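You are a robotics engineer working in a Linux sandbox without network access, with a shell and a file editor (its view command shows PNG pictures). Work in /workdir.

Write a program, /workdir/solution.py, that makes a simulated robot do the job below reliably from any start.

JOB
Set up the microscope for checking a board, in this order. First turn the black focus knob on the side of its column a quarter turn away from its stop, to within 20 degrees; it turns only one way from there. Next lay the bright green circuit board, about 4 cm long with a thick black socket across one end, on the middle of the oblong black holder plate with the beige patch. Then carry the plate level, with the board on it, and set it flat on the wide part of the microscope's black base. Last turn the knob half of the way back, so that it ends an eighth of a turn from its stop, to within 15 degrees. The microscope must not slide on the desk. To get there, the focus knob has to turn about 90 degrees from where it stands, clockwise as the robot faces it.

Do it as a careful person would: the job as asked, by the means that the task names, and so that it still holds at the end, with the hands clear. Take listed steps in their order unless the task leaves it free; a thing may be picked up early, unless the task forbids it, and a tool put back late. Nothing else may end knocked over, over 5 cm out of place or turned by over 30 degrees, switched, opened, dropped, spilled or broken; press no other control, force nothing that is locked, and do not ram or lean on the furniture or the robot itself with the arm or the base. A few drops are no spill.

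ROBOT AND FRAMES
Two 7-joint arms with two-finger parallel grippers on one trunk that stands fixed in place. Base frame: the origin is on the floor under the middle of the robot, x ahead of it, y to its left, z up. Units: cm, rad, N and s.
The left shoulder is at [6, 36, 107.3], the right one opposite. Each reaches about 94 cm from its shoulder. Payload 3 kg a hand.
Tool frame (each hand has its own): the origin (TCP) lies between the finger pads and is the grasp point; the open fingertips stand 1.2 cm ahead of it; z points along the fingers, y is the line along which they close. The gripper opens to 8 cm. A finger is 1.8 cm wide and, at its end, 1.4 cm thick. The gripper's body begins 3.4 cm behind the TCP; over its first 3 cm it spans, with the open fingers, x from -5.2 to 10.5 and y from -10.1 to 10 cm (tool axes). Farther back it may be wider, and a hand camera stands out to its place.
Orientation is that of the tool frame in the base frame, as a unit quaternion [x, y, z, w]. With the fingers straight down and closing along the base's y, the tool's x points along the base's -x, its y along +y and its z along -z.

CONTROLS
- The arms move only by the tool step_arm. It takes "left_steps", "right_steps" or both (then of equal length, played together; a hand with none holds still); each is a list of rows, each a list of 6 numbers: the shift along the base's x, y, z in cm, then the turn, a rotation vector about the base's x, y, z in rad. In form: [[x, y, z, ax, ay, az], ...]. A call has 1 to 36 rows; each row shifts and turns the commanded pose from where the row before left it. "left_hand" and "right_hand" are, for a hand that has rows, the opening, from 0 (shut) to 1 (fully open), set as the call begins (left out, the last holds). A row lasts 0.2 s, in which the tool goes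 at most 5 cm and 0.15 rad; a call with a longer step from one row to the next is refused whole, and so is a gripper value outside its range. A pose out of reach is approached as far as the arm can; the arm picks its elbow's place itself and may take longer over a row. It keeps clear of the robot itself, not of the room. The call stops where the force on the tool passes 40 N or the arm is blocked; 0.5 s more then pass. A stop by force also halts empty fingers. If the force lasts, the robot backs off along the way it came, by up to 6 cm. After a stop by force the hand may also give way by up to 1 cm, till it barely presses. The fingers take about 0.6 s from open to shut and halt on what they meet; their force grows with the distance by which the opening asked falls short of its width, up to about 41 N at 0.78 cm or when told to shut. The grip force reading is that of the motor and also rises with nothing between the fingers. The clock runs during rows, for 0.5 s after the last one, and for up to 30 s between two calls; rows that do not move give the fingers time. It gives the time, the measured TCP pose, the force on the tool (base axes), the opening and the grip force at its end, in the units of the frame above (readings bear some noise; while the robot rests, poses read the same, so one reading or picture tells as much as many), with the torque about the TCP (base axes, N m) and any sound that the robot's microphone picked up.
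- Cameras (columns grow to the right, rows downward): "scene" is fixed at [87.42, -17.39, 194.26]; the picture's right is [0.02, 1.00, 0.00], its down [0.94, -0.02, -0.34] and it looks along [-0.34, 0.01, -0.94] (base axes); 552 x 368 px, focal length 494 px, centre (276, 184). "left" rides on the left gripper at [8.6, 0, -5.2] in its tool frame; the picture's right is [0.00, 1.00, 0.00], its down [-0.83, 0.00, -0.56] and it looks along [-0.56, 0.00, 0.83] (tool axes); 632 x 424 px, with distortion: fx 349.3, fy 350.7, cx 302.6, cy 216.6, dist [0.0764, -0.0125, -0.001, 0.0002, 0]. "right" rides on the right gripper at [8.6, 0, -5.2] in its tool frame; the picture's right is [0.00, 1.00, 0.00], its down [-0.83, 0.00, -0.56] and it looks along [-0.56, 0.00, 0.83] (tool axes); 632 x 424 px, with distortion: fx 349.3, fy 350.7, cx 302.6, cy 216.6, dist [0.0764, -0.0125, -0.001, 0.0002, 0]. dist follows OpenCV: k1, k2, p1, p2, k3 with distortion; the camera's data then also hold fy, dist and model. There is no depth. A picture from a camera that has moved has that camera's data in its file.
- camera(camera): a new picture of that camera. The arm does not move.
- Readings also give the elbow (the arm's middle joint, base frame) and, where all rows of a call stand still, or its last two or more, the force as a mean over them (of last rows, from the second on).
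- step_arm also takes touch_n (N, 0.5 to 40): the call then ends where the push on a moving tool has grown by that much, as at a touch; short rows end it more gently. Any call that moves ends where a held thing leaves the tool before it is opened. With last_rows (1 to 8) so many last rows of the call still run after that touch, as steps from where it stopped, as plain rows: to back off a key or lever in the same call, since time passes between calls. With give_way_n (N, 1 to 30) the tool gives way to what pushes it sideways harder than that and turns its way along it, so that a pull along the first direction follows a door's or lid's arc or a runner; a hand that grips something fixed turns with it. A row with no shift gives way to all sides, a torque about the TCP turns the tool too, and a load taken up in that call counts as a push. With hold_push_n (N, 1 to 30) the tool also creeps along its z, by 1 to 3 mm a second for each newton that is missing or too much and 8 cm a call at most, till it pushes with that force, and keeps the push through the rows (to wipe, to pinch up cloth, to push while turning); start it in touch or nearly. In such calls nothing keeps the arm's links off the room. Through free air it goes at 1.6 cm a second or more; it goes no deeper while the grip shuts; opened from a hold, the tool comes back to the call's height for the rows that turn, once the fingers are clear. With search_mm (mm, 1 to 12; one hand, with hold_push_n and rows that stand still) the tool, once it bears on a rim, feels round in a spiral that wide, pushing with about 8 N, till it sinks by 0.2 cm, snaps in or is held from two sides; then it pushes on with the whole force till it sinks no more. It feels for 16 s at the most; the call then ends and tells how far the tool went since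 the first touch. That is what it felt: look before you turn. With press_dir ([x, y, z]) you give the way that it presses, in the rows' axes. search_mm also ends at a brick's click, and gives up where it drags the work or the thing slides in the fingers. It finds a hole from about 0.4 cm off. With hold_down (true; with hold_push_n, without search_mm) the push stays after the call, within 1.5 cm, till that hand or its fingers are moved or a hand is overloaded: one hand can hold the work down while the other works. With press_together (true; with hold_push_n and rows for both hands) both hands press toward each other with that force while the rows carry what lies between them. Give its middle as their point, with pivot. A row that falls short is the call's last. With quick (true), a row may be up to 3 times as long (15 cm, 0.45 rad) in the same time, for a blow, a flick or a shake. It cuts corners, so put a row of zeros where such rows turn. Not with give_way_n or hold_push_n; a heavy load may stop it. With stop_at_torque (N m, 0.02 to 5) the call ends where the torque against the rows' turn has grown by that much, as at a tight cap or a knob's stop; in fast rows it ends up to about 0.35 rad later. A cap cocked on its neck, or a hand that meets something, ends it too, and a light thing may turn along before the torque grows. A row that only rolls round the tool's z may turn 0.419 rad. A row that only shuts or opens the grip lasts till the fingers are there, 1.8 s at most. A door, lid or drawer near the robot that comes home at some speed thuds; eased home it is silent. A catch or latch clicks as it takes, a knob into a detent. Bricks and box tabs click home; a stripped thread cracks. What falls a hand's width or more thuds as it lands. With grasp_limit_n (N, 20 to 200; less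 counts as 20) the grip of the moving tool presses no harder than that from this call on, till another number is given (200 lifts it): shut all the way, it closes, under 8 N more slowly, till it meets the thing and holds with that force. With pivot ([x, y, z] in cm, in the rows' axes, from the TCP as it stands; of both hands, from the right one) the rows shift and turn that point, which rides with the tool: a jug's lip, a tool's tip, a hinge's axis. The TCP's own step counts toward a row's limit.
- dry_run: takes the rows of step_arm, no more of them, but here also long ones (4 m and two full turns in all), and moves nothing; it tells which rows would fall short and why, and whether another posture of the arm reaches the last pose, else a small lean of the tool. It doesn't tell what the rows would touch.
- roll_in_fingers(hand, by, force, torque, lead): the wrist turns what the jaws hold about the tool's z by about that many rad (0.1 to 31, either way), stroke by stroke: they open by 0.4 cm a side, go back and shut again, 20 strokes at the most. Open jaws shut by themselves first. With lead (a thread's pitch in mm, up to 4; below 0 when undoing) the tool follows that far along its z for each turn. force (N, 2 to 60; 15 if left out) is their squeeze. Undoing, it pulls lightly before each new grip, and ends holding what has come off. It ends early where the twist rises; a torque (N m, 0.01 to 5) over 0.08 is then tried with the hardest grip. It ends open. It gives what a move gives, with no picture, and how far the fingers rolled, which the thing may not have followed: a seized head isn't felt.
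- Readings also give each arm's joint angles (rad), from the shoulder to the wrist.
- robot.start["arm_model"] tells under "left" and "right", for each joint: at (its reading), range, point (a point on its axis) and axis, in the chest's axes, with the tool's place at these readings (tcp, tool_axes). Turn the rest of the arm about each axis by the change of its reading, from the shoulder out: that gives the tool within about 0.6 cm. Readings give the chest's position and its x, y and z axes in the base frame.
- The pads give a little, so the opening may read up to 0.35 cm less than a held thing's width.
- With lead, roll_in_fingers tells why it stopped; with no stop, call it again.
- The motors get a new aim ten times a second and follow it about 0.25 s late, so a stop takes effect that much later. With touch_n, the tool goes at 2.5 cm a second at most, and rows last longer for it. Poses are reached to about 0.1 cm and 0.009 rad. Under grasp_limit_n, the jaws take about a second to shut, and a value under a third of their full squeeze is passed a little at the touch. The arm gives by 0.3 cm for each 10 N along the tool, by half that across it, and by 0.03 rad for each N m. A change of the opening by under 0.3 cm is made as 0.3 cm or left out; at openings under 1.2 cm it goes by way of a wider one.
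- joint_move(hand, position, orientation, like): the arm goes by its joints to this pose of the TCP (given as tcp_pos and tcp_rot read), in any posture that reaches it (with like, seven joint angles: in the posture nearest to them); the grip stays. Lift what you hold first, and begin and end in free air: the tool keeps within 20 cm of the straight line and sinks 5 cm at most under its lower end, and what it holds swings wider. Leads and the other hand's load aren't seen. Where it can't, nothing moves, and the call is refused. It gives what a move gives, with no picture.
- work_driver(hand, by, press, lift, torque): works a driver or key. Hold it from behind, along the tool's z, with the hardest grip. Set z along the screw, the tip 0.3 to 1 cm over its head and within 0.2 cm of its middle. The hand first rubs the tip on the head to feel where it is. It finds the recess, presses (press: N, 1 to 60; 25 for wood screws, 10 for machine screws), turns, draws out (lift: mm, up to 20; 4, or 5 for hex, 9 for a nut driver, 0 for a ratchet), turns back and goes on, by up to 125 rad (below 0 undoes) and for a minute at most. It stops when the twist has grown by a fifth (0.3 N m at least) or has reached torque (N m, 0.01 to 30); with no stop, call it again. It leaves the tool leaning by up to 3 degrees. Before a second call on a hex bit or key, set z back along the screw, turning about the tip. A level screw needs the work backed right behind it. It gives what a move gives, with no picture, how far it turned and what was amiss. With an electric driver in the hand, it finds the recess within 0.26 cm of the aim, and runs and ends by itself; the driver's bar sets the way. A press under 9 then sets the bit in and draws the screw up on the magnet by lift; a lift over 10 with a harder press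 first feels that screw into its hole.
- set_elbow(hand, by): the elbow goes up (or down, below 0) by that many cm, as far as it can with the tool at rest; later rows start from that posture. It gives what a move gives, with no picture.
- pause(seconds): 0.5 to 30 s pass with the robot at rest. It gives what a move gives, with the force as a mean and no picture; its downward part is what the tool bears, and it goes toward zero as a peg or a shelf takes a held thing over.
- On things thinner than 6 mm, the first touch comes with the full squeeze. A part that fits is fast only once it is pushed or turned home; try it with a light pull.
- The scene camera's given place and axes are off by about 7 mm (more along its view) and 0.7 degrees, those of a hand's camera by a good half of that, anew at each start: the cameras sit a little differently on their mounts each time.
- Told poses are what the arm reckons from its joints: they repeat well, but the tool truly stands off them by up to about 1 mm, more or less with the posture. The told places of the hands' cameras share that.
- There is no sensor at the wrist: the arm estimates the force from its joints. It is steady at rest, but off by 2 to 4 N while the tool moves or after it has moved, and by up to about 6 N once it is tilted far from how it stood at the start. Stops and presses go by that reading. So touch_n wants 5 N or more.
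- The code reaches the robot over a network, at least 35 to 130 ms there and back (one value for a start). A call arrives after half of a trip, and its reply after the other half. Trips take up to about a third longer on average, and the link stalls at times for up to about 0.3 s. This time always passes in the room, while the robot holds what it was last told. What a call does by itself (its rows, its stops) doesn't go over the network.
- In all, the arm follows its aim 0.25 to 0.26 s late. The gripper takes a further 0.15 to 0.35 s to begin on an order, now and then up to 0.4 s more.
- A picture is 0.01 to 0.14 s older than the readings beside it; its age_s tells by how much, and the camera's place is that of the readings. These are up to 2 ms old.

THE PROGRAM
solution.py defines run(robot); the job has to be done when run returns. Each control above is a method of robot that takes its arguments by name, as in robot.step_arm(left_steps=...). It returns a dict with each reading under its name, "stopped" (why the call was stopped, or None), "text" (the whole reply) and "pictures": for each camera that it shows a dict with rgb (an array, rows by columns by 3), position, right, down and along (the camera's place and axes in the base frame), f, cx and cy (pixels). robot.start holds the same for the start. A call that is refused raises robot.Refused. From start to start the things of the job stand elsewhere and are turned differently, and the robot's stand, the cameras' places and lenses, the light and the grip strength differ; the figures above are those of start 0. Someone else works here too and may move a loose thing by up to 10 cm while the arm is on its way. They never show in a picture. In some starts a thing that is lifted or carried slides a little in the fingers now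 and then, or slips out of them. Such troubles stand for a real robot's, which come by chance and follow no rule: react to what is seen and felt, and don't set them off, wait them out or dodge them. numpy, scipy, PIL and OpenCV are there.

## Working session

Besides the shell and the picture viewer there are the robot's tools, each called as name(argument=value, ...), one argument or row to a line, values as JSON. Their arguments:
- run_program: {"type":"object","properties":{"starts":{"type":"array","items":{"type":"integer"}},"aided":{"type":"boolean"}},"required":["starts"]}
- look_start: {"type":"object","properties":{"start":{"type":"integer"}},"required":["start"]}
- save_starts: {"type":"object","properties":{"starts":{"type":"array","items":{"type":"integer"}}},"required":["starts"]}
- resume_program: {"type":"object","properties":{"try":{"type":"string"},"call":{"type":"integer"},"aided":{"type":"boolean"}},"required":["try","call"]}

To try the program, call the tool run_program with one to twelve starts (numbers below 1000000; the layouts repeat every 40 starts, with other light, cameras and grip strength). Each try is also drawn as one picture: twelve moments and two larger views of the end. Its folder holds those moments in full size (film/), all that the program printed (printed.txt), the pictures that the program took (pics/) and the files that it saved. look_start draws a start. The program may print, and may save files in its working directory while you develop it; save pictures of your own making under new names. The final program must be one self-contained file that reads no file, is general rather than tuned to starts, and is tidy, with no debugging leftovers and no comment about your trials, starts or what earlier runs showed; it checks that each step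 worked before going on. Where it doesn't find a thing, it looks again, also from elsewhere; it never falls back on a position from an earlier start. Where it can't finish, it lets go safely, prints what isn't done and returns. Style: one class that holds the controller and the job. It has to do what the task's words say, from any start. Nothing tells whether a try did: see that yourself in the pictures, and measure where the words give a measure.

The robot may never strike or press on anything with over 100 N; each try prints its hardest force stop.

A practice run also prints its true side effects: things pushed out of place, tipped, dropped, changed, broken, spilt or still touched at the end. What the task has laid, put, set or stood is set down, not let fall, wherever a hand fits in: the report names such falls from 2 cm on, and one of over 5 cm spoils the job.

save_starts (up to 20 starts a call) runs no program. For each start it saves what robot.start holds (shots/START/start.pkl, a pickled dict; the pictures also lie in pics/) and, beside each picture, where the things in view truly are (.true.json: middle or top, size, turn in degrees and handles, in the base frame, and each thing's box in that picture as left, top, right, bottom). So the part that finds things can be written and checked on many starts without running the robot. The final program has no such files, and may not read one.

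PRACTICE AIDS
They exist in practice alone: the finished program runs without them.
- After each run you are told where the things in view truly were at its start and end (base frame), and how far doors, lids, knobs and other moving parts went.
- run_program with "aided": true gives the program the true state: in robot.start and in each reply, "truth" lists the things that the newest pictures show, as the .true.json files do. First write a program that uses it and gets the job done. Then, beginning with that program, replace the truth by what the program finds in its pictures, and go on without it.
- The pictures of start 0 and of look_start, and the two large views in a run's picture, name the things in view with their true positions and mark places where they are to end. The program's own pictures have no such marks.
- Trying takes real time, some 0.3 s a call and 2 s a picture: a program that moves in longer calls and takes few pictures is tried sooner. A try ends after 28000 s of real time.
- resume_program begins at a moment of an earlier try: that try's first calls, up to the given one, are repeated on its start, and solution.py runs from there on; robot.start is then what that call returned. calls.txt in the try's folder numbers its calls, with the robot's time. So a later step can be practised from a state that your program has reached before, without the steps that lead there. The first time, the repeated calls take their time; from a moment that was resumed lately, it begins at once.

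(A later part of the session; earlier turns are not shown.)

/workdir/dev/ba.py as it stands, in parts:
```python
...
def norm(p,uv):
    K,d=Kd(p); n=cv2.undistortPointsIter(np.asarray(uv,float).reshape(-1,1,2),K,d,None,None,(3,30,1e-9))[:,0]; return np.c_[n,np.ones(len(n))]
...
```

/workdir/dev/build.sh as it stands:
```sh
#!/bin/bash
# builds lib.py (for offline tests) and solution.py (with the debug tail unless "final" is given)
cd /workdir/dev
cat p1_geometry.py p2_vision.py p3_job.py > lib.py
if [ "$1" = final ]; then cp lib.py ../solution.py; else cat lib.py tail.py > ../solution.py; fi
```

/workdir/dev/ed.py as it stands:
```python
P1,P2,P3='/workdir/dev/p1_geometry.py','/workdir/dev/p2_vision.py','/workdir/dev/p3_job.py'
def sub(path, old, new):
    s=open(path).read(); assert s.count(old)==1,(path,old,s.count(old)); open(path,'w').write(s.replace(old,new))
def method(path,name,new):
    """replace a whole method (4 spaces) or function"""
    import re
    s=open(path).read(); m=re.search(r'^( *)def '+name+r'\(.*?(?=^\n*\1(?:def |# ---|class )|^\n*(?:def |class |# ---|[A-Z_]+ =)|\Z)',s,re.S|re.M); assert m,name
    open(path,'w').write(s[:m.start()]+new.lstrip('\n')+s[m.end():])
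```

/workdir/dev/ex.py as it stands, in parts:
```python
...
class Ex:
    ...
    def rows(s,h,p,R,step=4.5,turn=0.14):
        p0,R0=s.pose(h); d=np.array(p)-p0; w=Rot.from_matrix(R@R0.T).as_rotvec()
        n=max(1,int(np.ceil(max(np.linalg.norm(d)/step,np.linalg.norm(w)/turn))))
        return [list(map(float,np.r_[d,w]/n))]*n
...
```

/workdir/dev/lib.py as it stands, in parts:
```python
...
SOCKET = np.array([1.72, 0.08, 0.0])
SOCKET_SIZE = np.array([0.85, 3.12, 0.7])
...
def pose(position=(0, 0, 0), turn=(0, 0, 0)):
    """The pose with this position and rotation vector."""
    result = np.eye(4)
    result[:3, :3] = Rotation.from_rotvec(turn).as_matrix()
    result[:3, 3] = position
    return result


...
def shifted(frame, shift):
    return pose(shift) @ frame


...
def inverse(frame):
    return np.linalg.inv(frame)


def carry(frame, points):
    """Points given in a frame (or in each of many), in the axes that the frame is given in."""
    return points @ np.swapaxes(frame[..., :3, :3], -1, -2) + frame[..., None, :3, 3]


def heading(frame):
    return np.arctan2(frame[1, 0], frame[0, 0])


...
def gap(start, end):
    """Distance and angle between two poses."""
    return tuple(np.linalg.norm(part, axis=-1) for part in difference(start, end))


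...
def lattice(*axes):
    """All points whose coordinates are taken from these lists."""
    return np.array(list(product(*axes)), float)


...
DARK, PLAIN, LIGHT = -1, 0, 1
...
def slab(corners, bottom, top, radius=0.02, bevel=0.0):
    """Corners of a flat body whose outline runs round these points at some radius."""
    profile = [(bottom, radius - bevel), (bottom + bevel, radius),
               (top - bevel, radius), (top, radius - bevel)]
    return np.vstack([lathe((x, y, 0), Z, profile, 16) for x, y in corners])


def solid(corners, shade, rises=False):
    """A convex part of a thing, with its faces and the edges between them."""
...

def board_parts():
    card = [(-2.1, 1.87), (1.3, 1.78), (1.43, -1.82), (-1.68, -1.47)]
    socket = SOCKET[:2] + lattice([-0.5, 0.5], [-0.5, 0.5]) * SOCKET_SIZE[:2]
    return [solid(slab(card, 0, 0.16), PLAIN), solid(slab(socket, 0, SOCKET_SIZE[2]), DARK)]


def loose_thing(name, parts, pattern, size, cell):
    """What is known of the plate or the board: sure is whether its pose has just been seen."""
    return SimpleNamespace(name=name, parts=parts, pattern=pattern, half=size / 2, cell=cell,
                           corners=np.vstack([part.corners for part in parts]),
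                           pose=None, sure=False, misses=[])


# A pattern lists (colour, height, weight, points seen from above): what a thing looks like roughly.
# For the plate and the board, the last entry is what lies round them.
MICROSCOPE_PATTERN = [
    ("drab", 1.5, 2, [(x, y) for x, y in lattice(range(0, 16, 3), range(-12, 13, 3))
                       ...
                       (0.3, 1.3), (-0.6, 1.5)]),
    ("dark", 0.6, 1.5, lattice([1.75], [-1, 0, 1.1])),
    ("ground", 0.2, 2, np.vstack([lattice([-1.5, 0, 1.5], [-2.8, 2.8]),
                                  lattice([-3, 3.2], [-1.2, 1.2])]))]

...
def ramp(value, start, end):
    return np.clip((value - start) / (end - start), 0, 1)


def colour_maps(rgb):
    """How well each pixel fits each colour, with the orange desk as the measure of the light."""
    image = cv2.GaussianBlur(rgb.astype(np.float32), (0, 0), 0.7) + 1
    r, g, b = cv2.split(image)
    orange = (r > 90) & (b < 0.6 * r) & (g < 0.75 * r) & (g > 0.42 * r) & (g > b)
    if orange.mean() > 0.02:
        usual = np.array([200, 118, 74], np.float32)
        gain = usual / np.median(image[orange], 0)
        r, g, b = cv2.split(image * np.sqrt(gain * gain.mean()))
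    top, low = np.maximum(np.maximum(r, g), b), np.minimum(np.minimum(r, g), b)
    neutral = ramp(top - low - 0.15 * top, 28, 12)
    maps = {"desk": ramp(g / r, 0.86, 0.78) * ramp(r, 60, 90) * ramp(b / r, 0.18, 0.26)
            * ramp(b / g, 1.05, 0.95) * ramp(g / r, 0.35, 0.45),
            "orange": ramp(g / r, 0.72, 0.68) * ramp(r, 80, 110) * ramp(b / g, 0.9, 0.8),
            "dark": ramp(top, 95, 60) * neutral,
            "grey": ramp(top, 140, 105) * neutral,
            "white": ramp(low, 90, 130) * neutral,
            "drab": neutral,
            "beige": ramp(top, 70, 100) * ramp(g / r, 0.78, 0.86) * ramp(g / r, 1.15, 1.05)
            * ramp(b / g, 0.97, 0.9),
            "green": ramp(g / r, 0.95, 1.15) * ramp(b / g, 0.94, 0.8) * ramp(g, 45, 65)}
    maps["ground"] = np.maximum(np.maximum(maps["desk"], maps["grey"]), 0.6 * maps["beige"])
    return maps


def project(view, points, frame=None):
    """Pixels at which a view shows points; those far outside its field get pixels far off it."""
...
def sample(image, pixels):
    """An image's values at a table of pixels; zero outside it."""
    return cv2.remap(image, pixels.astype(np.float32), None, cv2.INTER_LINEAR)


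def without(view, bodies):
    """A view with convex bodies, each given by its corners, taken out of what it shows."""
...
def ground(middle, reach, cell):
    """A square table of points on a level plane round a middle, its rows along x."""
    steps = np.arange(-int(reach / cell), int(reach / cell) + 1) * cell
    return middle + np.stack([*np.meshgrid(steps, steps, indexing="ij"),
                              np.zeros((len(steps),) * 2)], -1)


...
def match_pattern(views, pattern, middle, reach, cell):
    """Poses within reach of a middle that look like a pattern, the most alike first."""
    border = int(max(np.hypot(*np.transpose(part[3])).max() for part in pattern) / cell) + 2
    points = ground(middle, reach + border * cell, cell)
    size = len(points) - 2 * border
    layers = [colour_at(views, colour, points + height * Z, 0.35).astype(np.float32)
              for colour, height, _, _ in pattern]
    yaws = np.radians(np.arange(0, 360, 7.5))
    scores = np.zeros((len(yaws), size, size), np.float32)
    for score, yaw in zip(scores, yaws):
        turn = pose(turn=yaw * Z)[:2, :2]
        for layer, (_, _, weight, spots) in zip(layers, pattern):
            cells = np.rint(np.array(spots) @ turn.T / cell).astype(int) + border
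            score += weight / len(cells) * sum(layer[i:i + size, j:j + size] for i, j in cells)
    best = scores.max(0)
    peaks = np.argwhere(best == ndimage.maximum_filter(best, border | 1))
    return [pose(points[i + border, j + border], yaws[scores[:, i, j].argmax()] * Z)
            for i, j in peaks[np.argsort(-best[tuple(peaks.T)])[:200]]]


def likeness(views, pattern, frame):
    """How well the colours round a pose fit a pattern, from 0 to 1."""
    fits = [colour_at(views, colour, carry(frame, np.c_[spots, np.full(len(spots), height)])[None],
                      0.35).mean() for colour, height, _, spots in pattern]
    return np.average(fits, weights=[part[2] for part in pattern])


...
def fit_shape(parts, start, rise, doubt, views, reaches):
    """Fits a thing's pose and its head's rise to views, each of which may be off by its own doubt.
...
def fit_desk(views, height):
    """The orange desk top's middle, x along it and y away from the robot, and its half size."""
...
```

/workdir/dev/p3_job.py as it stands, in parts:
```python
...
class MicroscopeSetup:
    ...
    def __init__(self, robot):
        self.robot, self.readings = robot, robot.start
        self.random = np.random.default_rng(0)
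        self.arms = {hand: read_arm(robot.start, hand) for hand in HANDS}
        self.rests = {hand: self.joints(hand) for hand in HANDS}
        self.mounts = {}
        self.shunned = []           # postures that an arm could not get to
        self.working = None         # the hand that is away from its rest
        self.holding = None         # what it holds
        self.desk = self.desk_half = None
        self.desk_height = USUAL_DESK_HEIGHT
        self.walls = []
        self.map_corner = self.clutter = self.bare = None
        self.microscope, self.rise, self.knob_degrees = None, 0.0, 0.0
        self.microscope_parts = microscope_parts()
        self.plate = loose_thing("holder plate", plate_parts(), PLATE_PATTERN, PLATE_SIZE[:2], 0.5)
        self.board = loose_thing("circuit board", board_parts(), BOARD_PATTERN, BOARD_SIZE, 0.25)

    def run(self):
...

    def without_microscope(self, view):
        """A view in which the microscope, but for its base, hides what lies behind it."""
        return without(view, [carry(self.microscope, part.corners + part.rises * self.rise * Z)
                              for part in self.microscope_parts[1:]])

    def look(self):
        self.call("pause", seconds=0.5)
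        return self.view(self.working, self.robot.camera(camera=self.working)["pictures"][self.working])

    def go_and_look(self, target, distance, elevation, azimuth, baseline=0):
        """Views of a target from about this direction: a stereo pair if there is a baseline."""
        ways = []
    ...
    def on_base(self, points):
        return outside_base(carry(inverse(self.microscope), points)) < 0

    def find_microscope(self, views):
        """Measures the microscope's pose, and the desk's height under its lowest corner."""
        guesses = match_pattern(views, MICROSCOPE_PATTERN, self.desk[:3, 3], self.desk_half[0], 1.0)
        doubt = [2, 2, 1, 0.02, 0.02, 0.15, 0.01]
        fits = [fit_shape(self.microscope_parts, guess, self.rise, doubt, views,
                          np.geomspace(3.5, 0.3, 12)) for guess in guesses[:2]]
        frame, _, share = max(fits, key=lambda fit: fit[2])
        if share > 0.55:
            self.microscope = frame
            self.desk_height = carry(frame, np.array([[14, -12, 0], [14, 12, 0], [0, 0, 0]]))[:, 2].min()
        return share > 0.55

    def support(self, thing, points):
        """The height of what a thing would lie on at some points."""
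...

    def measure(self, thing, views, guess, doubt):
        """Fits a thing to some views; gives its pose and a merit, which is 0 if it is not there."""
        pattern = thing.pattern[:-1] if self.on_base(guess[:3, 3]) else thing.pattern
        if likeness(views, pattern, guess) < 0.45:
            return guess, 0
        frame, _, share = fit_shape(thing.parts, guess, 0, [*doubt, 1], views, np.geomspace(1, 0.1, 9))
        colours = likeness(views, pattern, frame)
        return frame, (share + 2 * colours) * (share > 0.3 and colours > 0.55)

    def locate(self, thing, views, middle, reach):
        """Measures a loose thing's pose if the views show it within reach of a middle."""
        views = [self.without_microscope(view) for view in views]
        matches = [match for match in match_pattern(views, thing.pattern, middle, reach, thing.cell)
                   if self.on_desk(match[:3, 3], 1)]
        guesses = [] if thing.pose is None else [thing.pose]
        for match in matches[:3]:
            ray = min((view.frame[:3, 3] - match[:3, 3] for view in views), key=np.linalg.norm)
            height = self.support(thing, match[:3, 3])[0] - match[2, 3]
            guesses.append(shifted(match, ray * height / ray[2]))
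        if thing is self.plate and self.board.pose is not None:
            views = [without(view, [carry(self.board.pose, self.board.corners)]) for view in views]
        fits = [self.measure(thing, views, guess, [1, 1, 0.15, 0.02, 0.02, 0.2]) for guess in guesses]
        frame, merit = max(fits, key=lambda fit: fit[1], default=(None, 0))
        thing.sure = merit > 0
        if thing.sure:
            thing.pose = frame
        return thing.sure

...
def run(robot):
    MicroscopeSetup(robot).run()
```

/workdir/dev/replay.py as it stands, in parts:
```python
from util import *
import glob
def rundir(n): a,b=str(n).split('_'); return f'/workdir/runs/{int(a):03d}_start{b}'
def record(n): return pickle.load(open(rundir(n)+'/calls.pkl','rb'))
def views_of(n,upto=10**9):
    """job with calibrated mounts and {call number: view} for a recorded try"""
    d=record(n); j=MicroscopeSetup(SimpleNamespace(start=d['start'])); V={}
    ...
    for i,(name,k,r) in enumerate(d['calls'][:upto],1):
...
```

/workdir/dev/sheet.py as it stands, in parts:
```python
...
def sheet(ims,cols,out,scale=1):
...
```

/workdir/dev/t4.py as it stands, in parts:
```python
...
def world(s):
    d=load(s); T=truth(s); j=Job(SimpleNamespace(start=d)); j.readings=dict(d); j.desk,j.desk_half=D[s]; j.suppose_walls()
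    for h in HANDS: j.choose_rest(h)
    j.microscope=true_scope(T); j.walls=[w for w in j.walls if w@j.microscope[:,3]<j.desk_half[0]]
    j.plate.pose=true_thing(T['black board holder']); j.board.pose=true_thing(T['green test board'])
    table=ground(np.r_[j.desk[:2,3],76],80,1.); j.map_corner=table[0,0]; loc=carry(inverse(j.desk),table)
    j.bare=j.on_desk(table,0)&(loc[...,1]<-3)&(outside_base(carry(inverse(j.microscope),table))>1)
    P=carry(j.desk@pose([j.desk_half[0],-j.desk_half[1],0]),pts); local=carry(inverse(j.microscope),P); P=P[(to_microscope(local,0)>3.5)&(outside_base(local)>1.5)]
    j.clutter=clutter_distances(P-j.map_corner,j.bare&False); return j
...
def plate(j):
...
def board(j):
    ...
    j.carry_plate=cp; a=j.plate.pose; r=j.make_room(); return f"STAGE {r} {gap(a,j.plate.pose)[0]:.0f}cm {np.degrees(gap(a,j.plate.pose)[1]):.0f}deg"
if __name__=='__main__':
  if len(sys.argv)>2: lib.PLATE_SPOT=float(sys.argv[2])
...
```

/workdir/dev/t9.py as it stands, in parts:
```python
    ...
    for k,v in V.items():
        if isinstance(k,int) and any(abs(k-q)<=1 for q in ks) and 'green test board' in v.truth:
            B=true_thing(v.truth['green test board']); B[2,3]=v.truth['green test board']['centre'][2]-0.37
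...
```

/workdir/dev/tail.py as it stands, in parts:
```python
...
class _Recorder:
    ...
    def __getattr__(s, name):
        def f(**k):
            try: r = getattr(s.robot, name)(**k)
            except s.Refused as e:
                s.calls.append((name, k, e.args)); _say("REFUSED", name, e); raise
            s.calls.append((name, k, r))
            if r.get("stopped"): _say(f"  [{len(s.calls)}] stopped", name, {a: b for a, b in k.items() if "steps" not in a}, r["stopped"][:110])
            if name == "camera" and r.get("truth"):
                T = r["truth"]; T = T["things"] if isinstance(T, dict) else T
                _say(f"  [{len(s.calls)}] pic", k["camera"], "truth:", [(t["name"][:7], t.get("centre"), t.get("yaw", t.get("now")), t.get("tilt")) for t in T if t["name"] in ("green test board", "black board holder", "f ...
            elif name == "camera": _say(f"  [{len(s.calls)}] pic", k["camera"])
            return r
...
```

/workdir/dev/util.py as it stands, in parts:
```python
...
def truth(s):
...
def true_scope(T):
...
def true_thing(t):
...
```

View /workdir/pics/v.png

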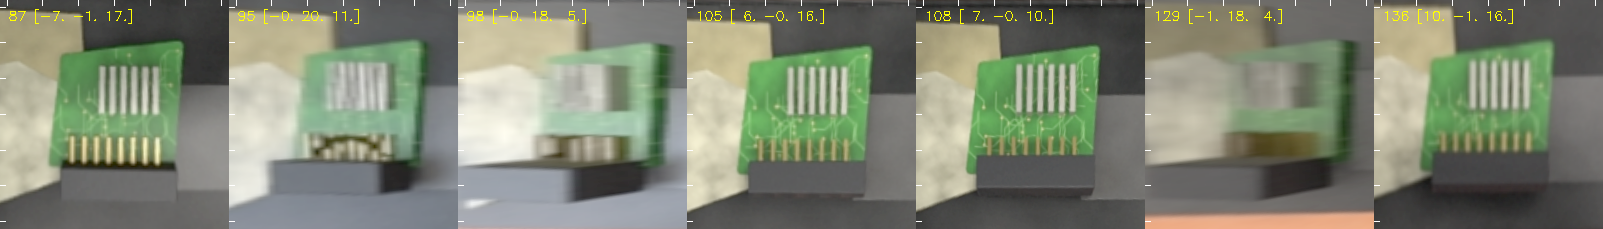

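```bash
cd /workdir/dev && cat > ev.py <<'E'
"""evaluate locate on recorded views: python ev.py 'glob' -> ev.pkl rows"""
from replay import *
import os,multiprocessing as mp
def tp(t,h):
    P=true_thing(t); P[2,3]=t['centre'][2]-h; return P
def scope(T):
    P=true_scope(T); return P
def one(run):
    j,V=views_of(run); s=int(run.split('_')[1])%40; T0=truth(s)
    j.desk,j.desk_half=fit_desk([V[c] for c in('scene','left','right')],76); j.microscope=true_scope(T0); j.desk_height=75.87; j.microscope[2,3]=75.87; rows=[]
    for k,v in V.items():
        if not isinstance(k,int): continue
        T=v.truth; j.rise=(T.get('focus knob',{}).get('now',90))/60
        tr={}
        if 'black board holder' in T: tr['p']=tp(T['black board holder'],0.5)
        if 'green test board' in T: tr['b']=tp(T['green test board'],0.37)
        for key,th in (('p',j.plate),('b',j.board)):
            if key not in tr: continue
            P=tr[key]; vv=j.without_microscope(v)
            if sample(vv.open,project(v,carry(P,lattice([-.5,.5],[-.5,.5],[.5])*[*th.half,1])[None])).mean()<0.9: continue
            j.plate.pose=tr.get('p'); j.board.pose=tr.get('b')
            held=abs(P[2,3]-j.support(th,P[:3,3])[0])>0.6
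            if held: continue
            eye=(inverse(P)@v.frame)[:3,3]; d=np.linalg.norm(eye); el=np.degrees(np.arcsin(eye[2]/d))
            where='base' if j.on_base(P[:3,3]) else 'plate' if key=='b' and P[2,3]>76.4 else 'desk'
            w=[without(vv,[carry(j.board.pose,j.board.corners)])] if key=='p' and j.board.pose is not None else [vv]
            pat=th.pattern[:-1] if where=='base' else th.pattern
            F,_,sh=fit_shape(th.parts,P,0,[1,1,.15,.02,.02,.2,1],w,np.geomspace(1,.1,9)); lk=likeness(w,pat,F)
            fl=P@pose([-0.8 if key=='b' else 0,0,0],np.pi*Z); F2,_,sh2=fit_shape(th.parts,fl,0,[1,1,.15,.02,.02,.2,1],w,np.geomspace(1,.1,9)); lk2=likeness(w,pat,F2)
            th.pose=None; ok=j.locate(th,[v],P[:3,3]*[1,1,0]+[2,-3,j.support(th,P[:3,3])[0]],12)
            e=(inverse(P)@th.pose) if ok else None
            rows.append(dict(run=run,k=k,key=key,where=where,d=d,el=el,sh=sh,lk=lk,sh2=sh2,lk2=lk2,ok=bool(ok),err=e[:3,3] if ok else np.full(3,np.nan),yaw=np.degrees(heading(e)) if ok else np.nan))
    return rows
def report(R):
    for key,where,near in product('pb',('desk','plate','base'),(0,1,2)):
        r=[x for x in R if x['key']==key and x['where']==where and (0 if x['d']>35 else 1 if x['el']>25 else 2)==near]
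        if not r: continue
        g=lambda n: np.array([x[n] for x in r]); q=lambda a: '%.2f/%.2f/%.2f'%tuple(np.percentile(a,[0,10,50])); Q=lambda a: '%.2f/%.2f'%tuple(np.percentile(a,[50,100]))
        ok=g('ok'); bad=ok&((np.linalg.norm(g('err')[:,:2],axis=1)>1.3)|(np.abs(g('yaw'))>10)); good=ok&~bad
        print(key,where,['far','near','graze'][near],len(r),'sh',q(g('sh')),'lk',q(g('lk')),'flip sh',Q(g('sh2')),'lk',Q(g('lk2')),'| miss',(~ok).sum(),'wrong',bad.sum(),'err',g('err')[good].mean(0),'sd',g('err')[good].std(0),'yaw %.1f'%g('yaw')[good].std(),[(x['run'],x['k']) for x,b in zip(r,~good) if b][:3])
if __name__=='__main__':
    runs=[os.path.basename(os.path.dirname(f)).replace('_start','_').lstrip('0') for g in sys.argv[1:] for f in sorted(glob.glob(f'/workdir/runs/{g}/calls.pkl'))]
    with mp.Pool(2) as p: R=sum(p.map(one,runs,1),[])
    pickle.dump(R,open('ev.pkl','wb')); report(R)
E
export OMP_NUM_THREADS=1; time python ev.py '010_*' '011_*' 2>&1 | grep -v Warn
```

```text
  print(key,where,['far','near','graze'][near],len(r),'sh',q(g('sh')),'lk',q(g('lk')),'flip sh',Q(g('sh2')),'lk',Q(g('lk2')),'| miss',(~ok).sum(),'wrong',bad.sum(),'err',g('err')[good].mean(0),'sd',g('err')[good].std(0),'yaw %.1f'%g('yaw')[good].std(),[(x['run'],x['k']) for x,b in zip(r,~good) if b][:3])
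  ret = um.true_divide(
  ret = _var(a, axis=axis, dtype=dtype, out=out, ddof=ddof,
  arrmean = um.true_divide(arrmean, div, out=arrmean,
  ret = um.true_divide(
  ret = ret.dtype.type(ret / rcount)
p desk far 81 sh 0.71/0.74/0.78 lk 0.72/0.78/0.85 flip sh 0.45/0.53 lk 0.46/0.52 | miss 0 wrong 0 err [-0.02 -0.02 -0.09] sd [0.19 0.23 0.01] yaw 0.3 []
p desk near 102 sh 0.54/0.64/0.78 lk 0.57/0.71/0.82 flip sh 0.49/0.55 lk 0.46/0.53 | miss 2 wrong 0 err [-0.05 -0.01  0.06] sd [0.17 0.13 0.09] yaw 0.4 [('10_22', 65), ('11_15', 105)]
p desk graze 19 sh 0.61/0.63/0.67 lk 0.60/0.64/0.68 flip sh 0.48/0.60 lk 0.40/0.52 | miss 0 wrong 0 err [-0.37 -0.06 -0.01] sd [0.3  0.04 0.04] yaw 0.4 []
p base far 4 sh 0.53/0.53/0.53 lk 0.75/0.76/0.77 flip sh 0.20/0.22 lk 0.34/0.39 | miss 4 wrong 0 err [nan nan nan] sd [nan nan nan] yaw nan [('11_7', 130), ('11_7', 138), ('11_9', 116)]
p base near 17 sh 0.36/0.38/0.41 lk 0.61/0.72/0.82 flip sh 0.12/0.30 lk 0.40/0.45 | miss 13 wrong 0 err [-0.24 -0.06 -0.05] sd [0.59 0.2  0.03] yaw 0.3 [('10_13', 124), ('10_22', 102), ('10_22', 110)]
b desk far 64 sh 0.36/0.50/0.58 lk 0.51/0.77/0.84 flip sh 0.30/0.42 lk 0.62/0.67 | miss 2 wrong 0 err [-0.12 -0.07 -0.06] sd [0.21 0.21 0.  ] yaw 0.9 [('11_26', 32), ('11_26', 40)]
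b desk near 35 sh 0.46/0.58/0.67 lk 0.73/0.82/0.85 flip sh 0.29/0.48 lk 0.57/0.65 | miss 0 wrong 0 err [-0.06 -0.07 -0.1 ] sd [0.09 0.09 0.02] yaw 0.7 []
b plate near 91 sh 0.39/0.48/0.59 lk 0.55/0.76/0.82 flip sh 0.33/0.47 lk 0.72/0.81 | miss 28 wrong 38 err [ 0.01 -0.04 -0.1 ] sd [0.1  0.13 0.04] yaw 0.6 [('10_13', 93), ('10_13', 104), ('10_14', 70)]
b plate graze 32 sh 0.09/0.39/0.60 lk 0.20/0.33/0.64 flip sh 0.38/0.59 lk 0.45/0.62 | miss 9 wrong 2 err [ 0.08 -0.05 -0.11] sd [0.19 0.25 0.03] yaw 1.0 [('10_13', 107), ('10_13', 116), ('10_14', 81)]
b base far 4 sh 0.50/0.51/0.55 lk 0.83/0.84/0.85 flip sh 0.36/0.39 lk 0.53/0.69 | miss 0 wrong 2 err [-0.31 -0.16 -0.07] sd [0. 0. 0.] yaw 0.1 [('11_9', 116), ('11_9', 124)]
b base near 17 sh 0.40/0.41/0.52 lk 0.34/0.80/0.85 flip sh 0.36/0.41 lk 0.59/0.70 | miss 6 wrong 3 err [-0.05 -0.01 -0.09] sd [0.05 0.21 0.01] yaw 0.8 [('10_13', 124), ('10_14', 105), ('10_22', 102)]
b base graze 8 sh 0.42/0.46/0.59 lk 0.17/0.24/0.29 flip sh 0.43/0.54 lk 0.19/0.38 | miss 4 wrong 1 err [ 0.02  0.05 -0.07] sd [0.11 0.08 0.01] yaw 0.7 [('11_0', 151), ('11_15', 167), ('11_17', 91)]
real	0m59.829s
user	1m52.709s
sys	0m3.867s
```

```bash
cd /workdir/dev && python - <<'E'
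from ed import *
method(P2,'board_parts','''
def board_parts():
    card = [(-2.1, 1.87), (1.3, 1.78), (1.43, -1.82), (-1.68, -1.47)]
    socket = SOCKET[:2] + lattice([-0.5, 0.5], [-0.5, 0.5]) * SOCKET_SIZE[:2]
    pads = lattice([-1.33, 0], [-0.4, 1.25])
    return [solid(slab(card, 0, 0.16), PLAIN), solid(slab(socket, 0, SOCKET_SIZE[2]), DARK),
            solid(slab(pads, 0.16, 0.18), LIGHT)]
''')
sub(P2,'''    ("dark", 0.6, 1.5, lattice([1.75], [-1, 0, 1.1])),
''','''    ("pale", 0.2, 1, np.vstack([lattice([-1, -0.35], [-0.1, 0.45, 1]), lattice([1], [-0.7, 0.7])])),
    ("grey", 0.6, 1.5, lattice([1.75], [-1, 0, 1.1])),
''')
sub(P2,'''    maps["ground"] =''','''    maps["pale"] = (1 - maps["green"]) * ramp(top, 50, 80)
    maps["ground"] =''')
sub(P2,"\n# For the plate and the board, the last entry is what lies round them.","")
sub(P2,'''            score += weight / len(cells) * sum(layer[i:i + size, j:j + size] for i, j in cells)''',
'''            fit = sum(layer[i:i + size, j:j + size] for i, j in cells) / len(cells)
            score += weight * np.log(fit + 0.1)''')
sub(P2,'''    return np.average(fits, weights=[part[2] for part in pattern])''','''    return np.exp(np.average(np.log(np.add(fits, 0.1)), weights=[part[2] for part in pattern])) - 0.1''')
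method(P3,'without_microscope','''
    def without_microscope(self, view):
        """A view in which the microscope hides what lies behind it, and its base counts as desk."""
        base, *rest = [carry(self.microscope, part.corners + part.rises * self.rise * Z)
                       for part in self.microscope_parts]
        on_base = view.open - without(view, [base]).open
        view = without(view, rest)
        view.colours = {**view.colours,
                        "desk": np.maximum(view.colours["desk"], on_base * view.colours["grey"])}
        return view
''')
method(P3,'measure','''
    def measure(self, thing, views, guess, doubt):
        """Fits a thing to some views; gives its pose and a merit, which is 0 if it is not there."""
        if likeness(views, thing.pattern, guess) < 0.3:
            return guess, 0
        frame, _, share = fit_shape(thing.parts, guess, 0, [*doubt, 1], views, np.geomspace(1, 0.1, 9))
        colours = likeness(views, thing.pattern, frame)
        return frame, (share + 0.5 * colours) * (share > 0.3 and colours > 0.45)
''')
sub(P3,'''            guesses.append(shifted(match, ray * height / ray[2]))
''','''            guesses += [shifted(match, ray * height / ray[2]) @ twin for twin in thing.twins]
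''')
method(P2,'loose_thing','''
def loose_thing(name, parts, pattern, size, cell, twins):
    """What is known of the plate or the board; sure tells whether its pose has just been seen.

    Its pattern is sought in steps of a cell, and may be mistaken for one of some turned twins.
    """
    middle = parts[0].middle * [1, 1, 0]
    return SimpleNamespace(
        name=name, parts=parts, pattern=pattern, half=size / 2, cell=cell,
        twins=[pose(middle, 2 * np.pi * k / twins * Z) @ pose(-middle) for k in range(twins)],
        corners=np.vstack([part.corners for part in parts]), pose=None, sure=False, misses=[])
''')
sub(P3,"PLATE_SIZE[:2], 0.5)","PLATE_SIZE[:2], 0.5, 1)"); sub(P3,"BOARD_SIZE, 0.25)","BOARD_SIZE, 0.25, 4)")
sub('ev.py',"th.pattern[:-1] if where=='base' else th.pattern","th.pattern")
sub('ev.py',"[-0.8 if key=='b'","[-0.55 if key=='b'")
E
./build.sh; export OMP_NUM_THREADS=1; time python -W ignore ev.py '010_*' '011_*' 2>&1
```

```text
p desk far 81 sh 0.71/0.74/0.78 lk 0.71/0.77/0.85 flip sh 0.45/0.53 lk 0.36/0.40 | miss 0 wrong 0 err [-0.02 -0.02 -0.09] sd [0.19 0.23 0.01] yaw 0.3 []
p desk near 102 sh 0.54/0.64/0.78 lk 0.55/0.70/0.82 flip sh 0.49/0.55 lk 0.36/0.50 | miss 2 wrong 0 err [-0.05 -0.01  0.06] sd [0.17 0.13 0.09] yaw 0.4 [('10_22', 65), ('11_15', 105)]
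p desk graze 19 sh 0.61/0.63/0.67 lk 0.58/0.62/0.66 flip sh 0.48/0.60 lk 0.32/0.49 | miss 0 wrong 0 err [-0.37 -0.06 -0.01] sd [0.3  0.04 0.04] yaw 0.4 []
p base far 4 sh 0.53/0.53/0.53 lk 0.72/0.73/0.75 flip sh 0.20/0.22 lk 0.36/0.40 | miss 2 wrong 0 err [ 0.16  0.08 -0.07] sd [0.12 0.03 0.02] yaw 0.2 [('11_9', 116), ('11_9', 124)]
p base near 17 sh 0.36/0.38/0.41 lk 0.65/0.74/0.82 flip sh 0.12/0.30 lk 0.39/0.50 | miss 3 wrong 0 err [ 0.02  0.   -0.07] sd [0.11 0.14 0.07] yaw 0.6 [('10_22', 102), ('11_0', 159), ('11_4', 106)]
b desk far 64 sh 0.33/0.54/0.64 lk 0.50/0.67/0.76 flip sh 0.34/0.43 lk 0.42/0.51 | miss 0 wrong 0 err [-0.14 -0.08 -0.06] sd [0.2  0.21 0.  ] yaw 1.0 []
b desk near 35 sh 0.43/0.57/0.66 lk 0.62/0.70/0.72 flip sh 0.34/0.42 lk 0.41/0.56 | miss 0 wrong 1 err [-0.09 -0.06 -0.12] sd [0.11 0.09 0.05] yaw 0.6 [('10_5', 101)]
b plate near 91 sh 0.43/0.50/0.60 lk 0.61/0.68/0.72 flip sh 0.33/0.46 lk 0.53/0.69 | miss 7 wrong 14 err [ 0.02 -0.01 -0.1 ] sd [0.14 0.17 0.04] yaw 1.6 [('10_5', 128), ('11_11', 72), ('11_11', 85)]
b plate graze 32 sh 0.09/0.45/0.57 lk 0.15/0.42/0.63 flip sh 0.36/0.61 lk 0.41/0.61 | miss 3 wrong 11 err [ 0.04 -0.03 -0.1 ] sd [0.11 0.37 0.05] yaw 3.5 [('10_13', 116), ('10_14', 81), ('10_22', 86)]
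b base far 4 sh 0.54/0.54/0.55 lk 0.71/0.72/0.75 flip sh 0.40/0.42 lk 0.48/0.55 | miss 0 wrong 0 err [-0.26 -0.1  -0.07] sd [0.07 0.05 0.  ] yaw 1.1 []
b base near 17 sh 0.41/0.42/0.53 lk 0.51/0.66/0.76 flip sh 0.33/0.41 lk 0.49/0.63 | miss 0 wrong 0 err [-0.03 -0.01 -0.08] sd [0.11 0.18 0.03] yaw 1.5 []
b base graze 8 sh 0.42/0.46/0.57 lk 0.22/0.37/0.50 flip sh 0.42/0.55 lk 0.35/0.42 | miss 0 wrong 2 err [-0.02 -0.09 -0.04] sd [0.1  0.32 0.07] yaw 1.6 [('11_17', 91), ('11_4', 98)]
real	1m20.020s
user	2m31.185s
sys	0m3.202s
```

```bash
cd /workdir/dev && cat > t10.py <<'E'
from ev import *
import lib
ims=[]
for run,k in eval(sys.argv[1]):
    j,V=views_of(run,k+1); s=int(run.split('_')[1])%40
    j.desk,j.desk_half=fit_desk([V[c] for c in('scene','left','right')],76); j.microscope=true_scope(truth(s)); j.desk_height=j.microscope[2,3]=75.87; j.rise=1.5
    v=V[k]; T=v.truth; B=tp(T['green test board'],.37); j.plate.pose=tp(T['black board holder'],.5) if 'black board holder' in T else None
    old=j.measure
    def m(th,views,g,d):
        F,me=old(th,views,g,d); a=inverse(B)@g; b=inverse(B)@F
        if np.linalg.norm(a[:3,3])<4: print('  ',a[:3,3],'%.0f'%np.degrees(heading(a)),'->',b[:3,3],'%.0f'%np.degrees(heading(b)),'merit %.2f like %.2f'%(me,likeness(views,th.pattern,F)))
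        return F,me
    j.measure=m; print(run,k); j.locate(j.board,[v],B[:3,3]*[1,1,0]+[2,-3,j.support(j.board,B[:3,3])[0]],12)
    px=project(v,carry(B,ground(np.array([0,0,.16]),5,.04)))
    ims.append(np.vstack([gam(sample(v.smooth,px).astype(np.uint8),.6)]+[(np.dstack([sample(v.colours[c],px) for c in cs])*255).astype(np.uint8) for cs in(('pale','green','grey'),('ground',)*3)]))
sheet(ims,len(ims),'/workdir/pics/v.png')
E
python t10.py "[('10_5',101),('10_5',128),('11_11',72),('11_11',85)]"
```

```text
10_5 101
   [-1.6   0.09 -0.06] -140 -> [-1.7   0.01 -0.05] -136 merit 0.68 like 0.67
   [-1.24 -0.06 -0.06] -50 -> [-1.13 -0.06 -0.06] -47 merit 0.00 like 0.44
   [-1.08  0.3  -0.06] 40 -> [-0.98  0.37 -0.09] 40 merit 0.56 like 0.46
   [-1.44  0.45 -0.06] 130 -> [-1.41  0.51 -0.04] 130 merit 0.00 like 0.42
10_5 128
   [-1.49  0.53 -0.07] -166 -> [-1.43  0.35 -0.08] -171 merit 0.00 like 0.77
   [-1.23  0.23 -0.07] -76 -> [-1.46  0.51 -0.1 ] -76 merit 0.00 like 0.42
   [-0.94  0.49 -0.07] 14 -> [-0.73  0.37 -0.08] 10 merit 0.00 like 0.60
   [-1.19  0.78 -0.07] 104 -> [-0.72  0.96 -0.05] 100 merit 0.00 like 0.69
11_11 72
   [-1.54  0.37 -0.07] -168 -> [-1.62  0.21 -0.07] -171 merit 0.00 like 0.76
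   [-1.29  0.06 -0.07] -78 -> [-1.43  0.24 -0.05] -87 merit 0.00 like 0.42
   [-0.99  0.31 -0.07] 12 -> [-0.64  0.09 -0.1 ] 7 merit 0.00 like 0.57
   [-1.23  0.61 -0.07] 102 -> [-0.84  0.88 -0.11] 98 merit 0.71 like 0.66
11_11 85
   [-1.31  0.64 -0.07] 178 -> [-1.34  0.61 -0.08] -178 merit 0.00 like 0.76
   [-1.15  0.28 -0.07] -93 -> [-0.47  0.34 -0.05] -90 merit 0.00 like 0.43
   [-0.79  0.44 -0.07] -3 -> [-0.4  -0.   -0.04] -1 merit 0.00 like 0.70
   [-0.95  0.8  -0.07] 87 -> [-0.29  0.85 -0.06] 84 merit 0.00 like 0.72
```

```bash
cd /workdir/dev && python - <<'E'
from ed import *
sub(P2,'''    best = scores.max(0)
    peaks = np.argwhere(best == ndimage.maximum_filter(best, border | 1))
    return [pose(points[i + border, j + border], yaws[scores[:, i, j].argmax()] * Z)
            for i, j in peaks[np.argsort(-best[tuple(peaks.T)])[:200]]]''','''    nearby = ndimage.maximum_filter(scores, (7, border, border), mode=("wrap", "nearest", "nearest"))
    peaks = np.argwhere(scores == nearby)
    return [pose(points[i + border, j + border], yaws[k] * Z)
            for k, i, j in peaks[np.argsort(-scores[tuple(peaks.T)])[:400]]]''')
method(P2,'loose_thing','''
def loose_thing(name, parts, pattern, size, cell):
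    """What is known of the plate or the board; sure tells whether its pose has just been seen."""
    return SimpleNamespace(name=name, parts=parts, pattern=pattern, half=size / 2, cell=cell,
                           corners=np.vstack([part.corners for part in parts]),
                           pose=None, sure=False, misses=[])
''')
sub(P3,"PLATE_SIZE[:2], 0.5, 1)","PLATE_SIZE[:2], 0.5)"); sub(P3,"BOARD_SIZE, 0.25, 4)","BOARD_SIZE, 0.25)")
sub(P3,"guesses += [shifted(match, ray * height / ray[2]) @ twin for twin in thing.twins]","guesses.append(shifted(match, ray * height / ray[2]))")
sub(P3,"matches[:3]","matches[:8]"); sub(P3,"guesses[:2]]","guesses[:3]]")
sub(P2,'''    ("ground", 0.2, 2, np.vstack([lattice([-1.5, 0, 1.5], [-2.8, 2.8]),
                                  lattice([-3, 3.2], [-1.2, 1.2])]))]''','''    ("ground", 0.2, 3, [(-1.7, 2.4), (-0.4, 2.4), (0.9, 2.3), (-1.3, -2.1), (-0.1, -2.2), (1.1, -2.3),
                        (-2.6, 1.5), (-2.4, 0.2), (-2.3, -1.1), (2.9, -1.1), (2.9, 1.2)])]''')
E
./build.sh; export OMP_NUM_THREADS=1; time python -W ignore ev.py '010_*' '011_*' 2>&1
```

```text
p desk far 81 sh 0.71/0.74/0.78 lk 0.71/0.77/0.85 flip sh 0.45/0.53 lk 0.36/0.40 | miss 0 wrong 0 err [-0.02 -0.02 -0.09] sd [0.19 0.23 0.01] yaw 0.3 []
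p desk near 102 sh 0.54/0.64/0.78 lk 0.55/0.70/0.82 flip sh 0.49/0.55 lk 0.36/0.50 | miss 1 wrong 1 err [-0.05 -0.01  0.06] sd [0.17 0.13 0.1 ] yaw 0.4 [('10_22', 65), ('11_15', 105)]
p desk graze 19 sh 0.61/0.63/0.67 lk 0.58/0.62/0.66 flip sh 0.48/0.60 lk 0.32/0.49 | miss 0 wrong 0 err [-0.37 -0.06 -0.01] sd [0.3  0.04 0.04] yaw 0.4 []
p base far 4 sh 0.53/0.53/0.53 lk 0.72/0.73/0.75 flip sh 0.20/0.22 lk 0.36/0.40 | miss 2 wrong 0 err [ 0.16  0.08 -0.07] sd [0.12 0.03 0.02] yaw 0.2 [('11_9', 116), ('11_9', 124)]
p base near 17 sh 0.36/0.38/0.41 lk 0.65/0.74/0.82 flip sh 0.12/0.30 lk 0.39/0.50 | miss 3 wrong 0 err [ 0.02 -0.   -0.07] sd [0.11 0.14 0.07] yaw 0.5 [('10_22', 102), ('11_0', 159), ('11_4', 106)]
b desk far 64 sh 0.33/0.54/0.64 lk 0.52/0.69/0.76 flip sh 0.34/0.43 lk 0.46/0.53 | miss 0 wrong 0 err [-0.14 -0.08 -0.06] sd [0.2  0.21 0.  ] yaw 1.0 []
b desk near 35 sh 0.43/0.57/0.66 lk 0.63/0.71/0.73 flip sh 0.34/0.42 lk 0.44/0.58 | miss 0 wrong 0 err [-0.09 -0.06 -0.12] sd [0.11 0.09 0.04] yaw 0.6 []
b plate near 91 sh 0.43/0.50/0.60 lk 0.60/0.68/0.72 flip sh 0.33/0.46 lk 0.57/0.71 | miss 0 wrong 0 err [ 0.03 -0.03 -0.1 ] sd [0.13 0.1  0.04] yaw 1.3 []
b plate graze 32 sh 0.09/0.45/0.57 lk 0.19/0.40/0.60 flip sh 0.36/0.61 lk 0.43/0.64 | miss 1 wrong 7 err [ 0.09 -0.01 -0.1 ] sd [0.19 0.25 0.05] yaw 1.9 [('10_22', 86), ('10_22', 94), ('11_0', 147)]
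b base far 4 sh 0.54/0.54/0.55 lk 0.73/0.73/0.75 flip sh 0.40/0.42 lk 0.51/0.58 | miss 0 wrong 0 err [-0.26 -0.11 -0.07] sd [0.07 0.04 0.  ] yaw 1.3 []
b base near 17 sh 0.41/0.42/0.53 lk 0.51/0.65/0.73 flip sh 0.33/0.41 lk 0.52/0.64 | miss 0 wrong 0 err [ 0.02 -0.01 -0.09] sd [0.16 0.18 0.03] yaw 0.6 []
b base graze 8 sh 0.42/0.46/0.57 lk 0.24/0.35/0.49 flip sh 0.42/0.55 lk 0.38/0.43 | miss 1 wrong 3 err [-0.04  0.05 -0.04] sd [0.04 0.29 0.05] yaw 2.0 [('11_11', 133), ('11_17', 91), ('11_34', 90)]
real	1m47.002s
user	3m24.479s
sys	0m3.256s
```

```bash
cd /workdir/dev && cat > fp.py <<'E'
from ev import *
import lib
def one(run):
    j,V=views_of(run); s=int(run.split('_')[1])%40
    j.desk,j.desk_half=fit_desk([V[c] for c in('scene','left','right')],76); j.microscope=true_scope(truth(s)); j.desk_height=j.microscope[2,3]=75.87; rows=[]
    ks=[k for k in V if isinstance(k,int)]
    for k in ks[::2]:
        v=V[k]; T=v.truth; j.rise=(T.get('focus knob',{}).get('now',90))/60
        for name,th,h in (('black board holder',j.plate,.5),('green test board',j.board,.37)):
            j.plate.pose=j.board.pose=None; w=SimpleNamespace(**vars(v))
            if name in T:
                P=tp(T[name],h); w=without(v,[carry(P,th.corners*1.15)]); 
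                w.colours={c:m*w.open+(1-w.open)*(c in('desk','ground')) for c,m in v.colours.items()}; w.open=v.open
            if th is j.board and 'black board holder' in T: j.plate.pose=tp(T['black board holder'],.5)
            far=k<30; eye=v.frame[:3,3]; c=eye+v.frame[:3,2]*min((76-eye[2])/min(v.frame[2,2],-.3),60); c[2]=75.87
            if j.locate(th,[w],c,40 if far else 20):
                ww=[j.without_microscope(w)]; sh=fit_shape(th.parts,th.pose,0,[1,1,.15,.02,.02,.2,1],ww,np.geomspace(.3,.1,3))[2]
                rows.append((run,k,th.name,round(float(sh),2),round(float(likeness(ww,th.pattern,th.pose)),2),th.pose[:3,3].round(),name in T and round(float(gap(P,th.pose)[0]))))
    return rows
if __name__=='__main__':
    runs=[os.path.basename(os.path.dirname(f)).replace('_start','_').lstrip('0') for g in sys.argv[1:] for f in sorted(glob.glob(f'/workdir/runs/{g}/calls.pkl'))]
    with mp.Pool(2) as p: R=sum(p.map(one,runs,1),[])
    print(len(R))
    for r in sorted(R,key=lambda r:-r[3]-r[4])[:22]: print(*r)
E
export OMP_NUM_THREADS=1; time python -W ignore fp.py '011_*'; python - <<'E'
from replay import *
ims=[]
for run,k in [('10_22', 65), ('11_15', 105),('11_9', 116),('10_22', 102), ('11_0', 159), ('11_4', 106)]:
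    j,V=views_of(run,k+1); ims.append(np.ascontiguousarray(gam(V[k].rgb,.7)[::-1,::-1]))
sheet(ims,3,'/workdir/pics/v.png',0.75)
E
```

```text
42
11_26 143 holder plate 0.43 0.53 [72. -3. 76.] 25
11_17 87 holder plate 0.47 0.48 [90. 10. 76.] 23
11_26 7 circuit board 0.33 0.61 [94.  8. 76.] 55
11_15 8 circuit board 0.36 0.57 [108.   7.  76.] 41
11_17 15 circuit board 0.32 0.59 [114.  12.  76.] 36
11_36 8 circuit board 0.37 0.53 [113.  12.  76.] 53
11_15 18 circuit board 0.32 0.58 [109.   8.  76.] 42
11_7 7 circuit board 0.33 0.57 [62. 86. 76.] 38
11_7 119 holder plate 0.31 0.59 [59. 57. 76.] 16
11_17 7 circuit board 0.33 0.56 [113.  12.  76.] 35
11_7 14 circuit board 0.31 0.58 [60. 85. 76.] 35
11_0 13 circuit board 0.34 0.54 [103.  -3.  76.] 36
11_36 165 holder plate 0.33 0.55 [92.  2. 76.] 20
11_7 97 holder plate 0.4 0.48 [53. 63. 76.] 16
11_9 7 circuit board 0.32 0.55 [117.  14.  76.] 50
11_7 97 circuit board 0.38 0.49 [37. 65. 77.] 3
11_15 112 circuit board 0.32 0.53 [66.  4. 77.] 4
11_34 6 circuit board 0.29 0.56 [80.  2. 76.] 48
11_36 173 holder plate 0.32 0.53 [92.  2. 76.] 20
11_36 215 holder plate 0.32 0.52 [92. -8. 76.] 26
11_36 252 holder plate 0.31 0.53 [92.  2. 76.] 20
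11_4 123 holder plate 0.34 0.5 [96. 14. 76.] 49
real	0m59.810s
user	1m48.246s
sys	0m2.220s
```

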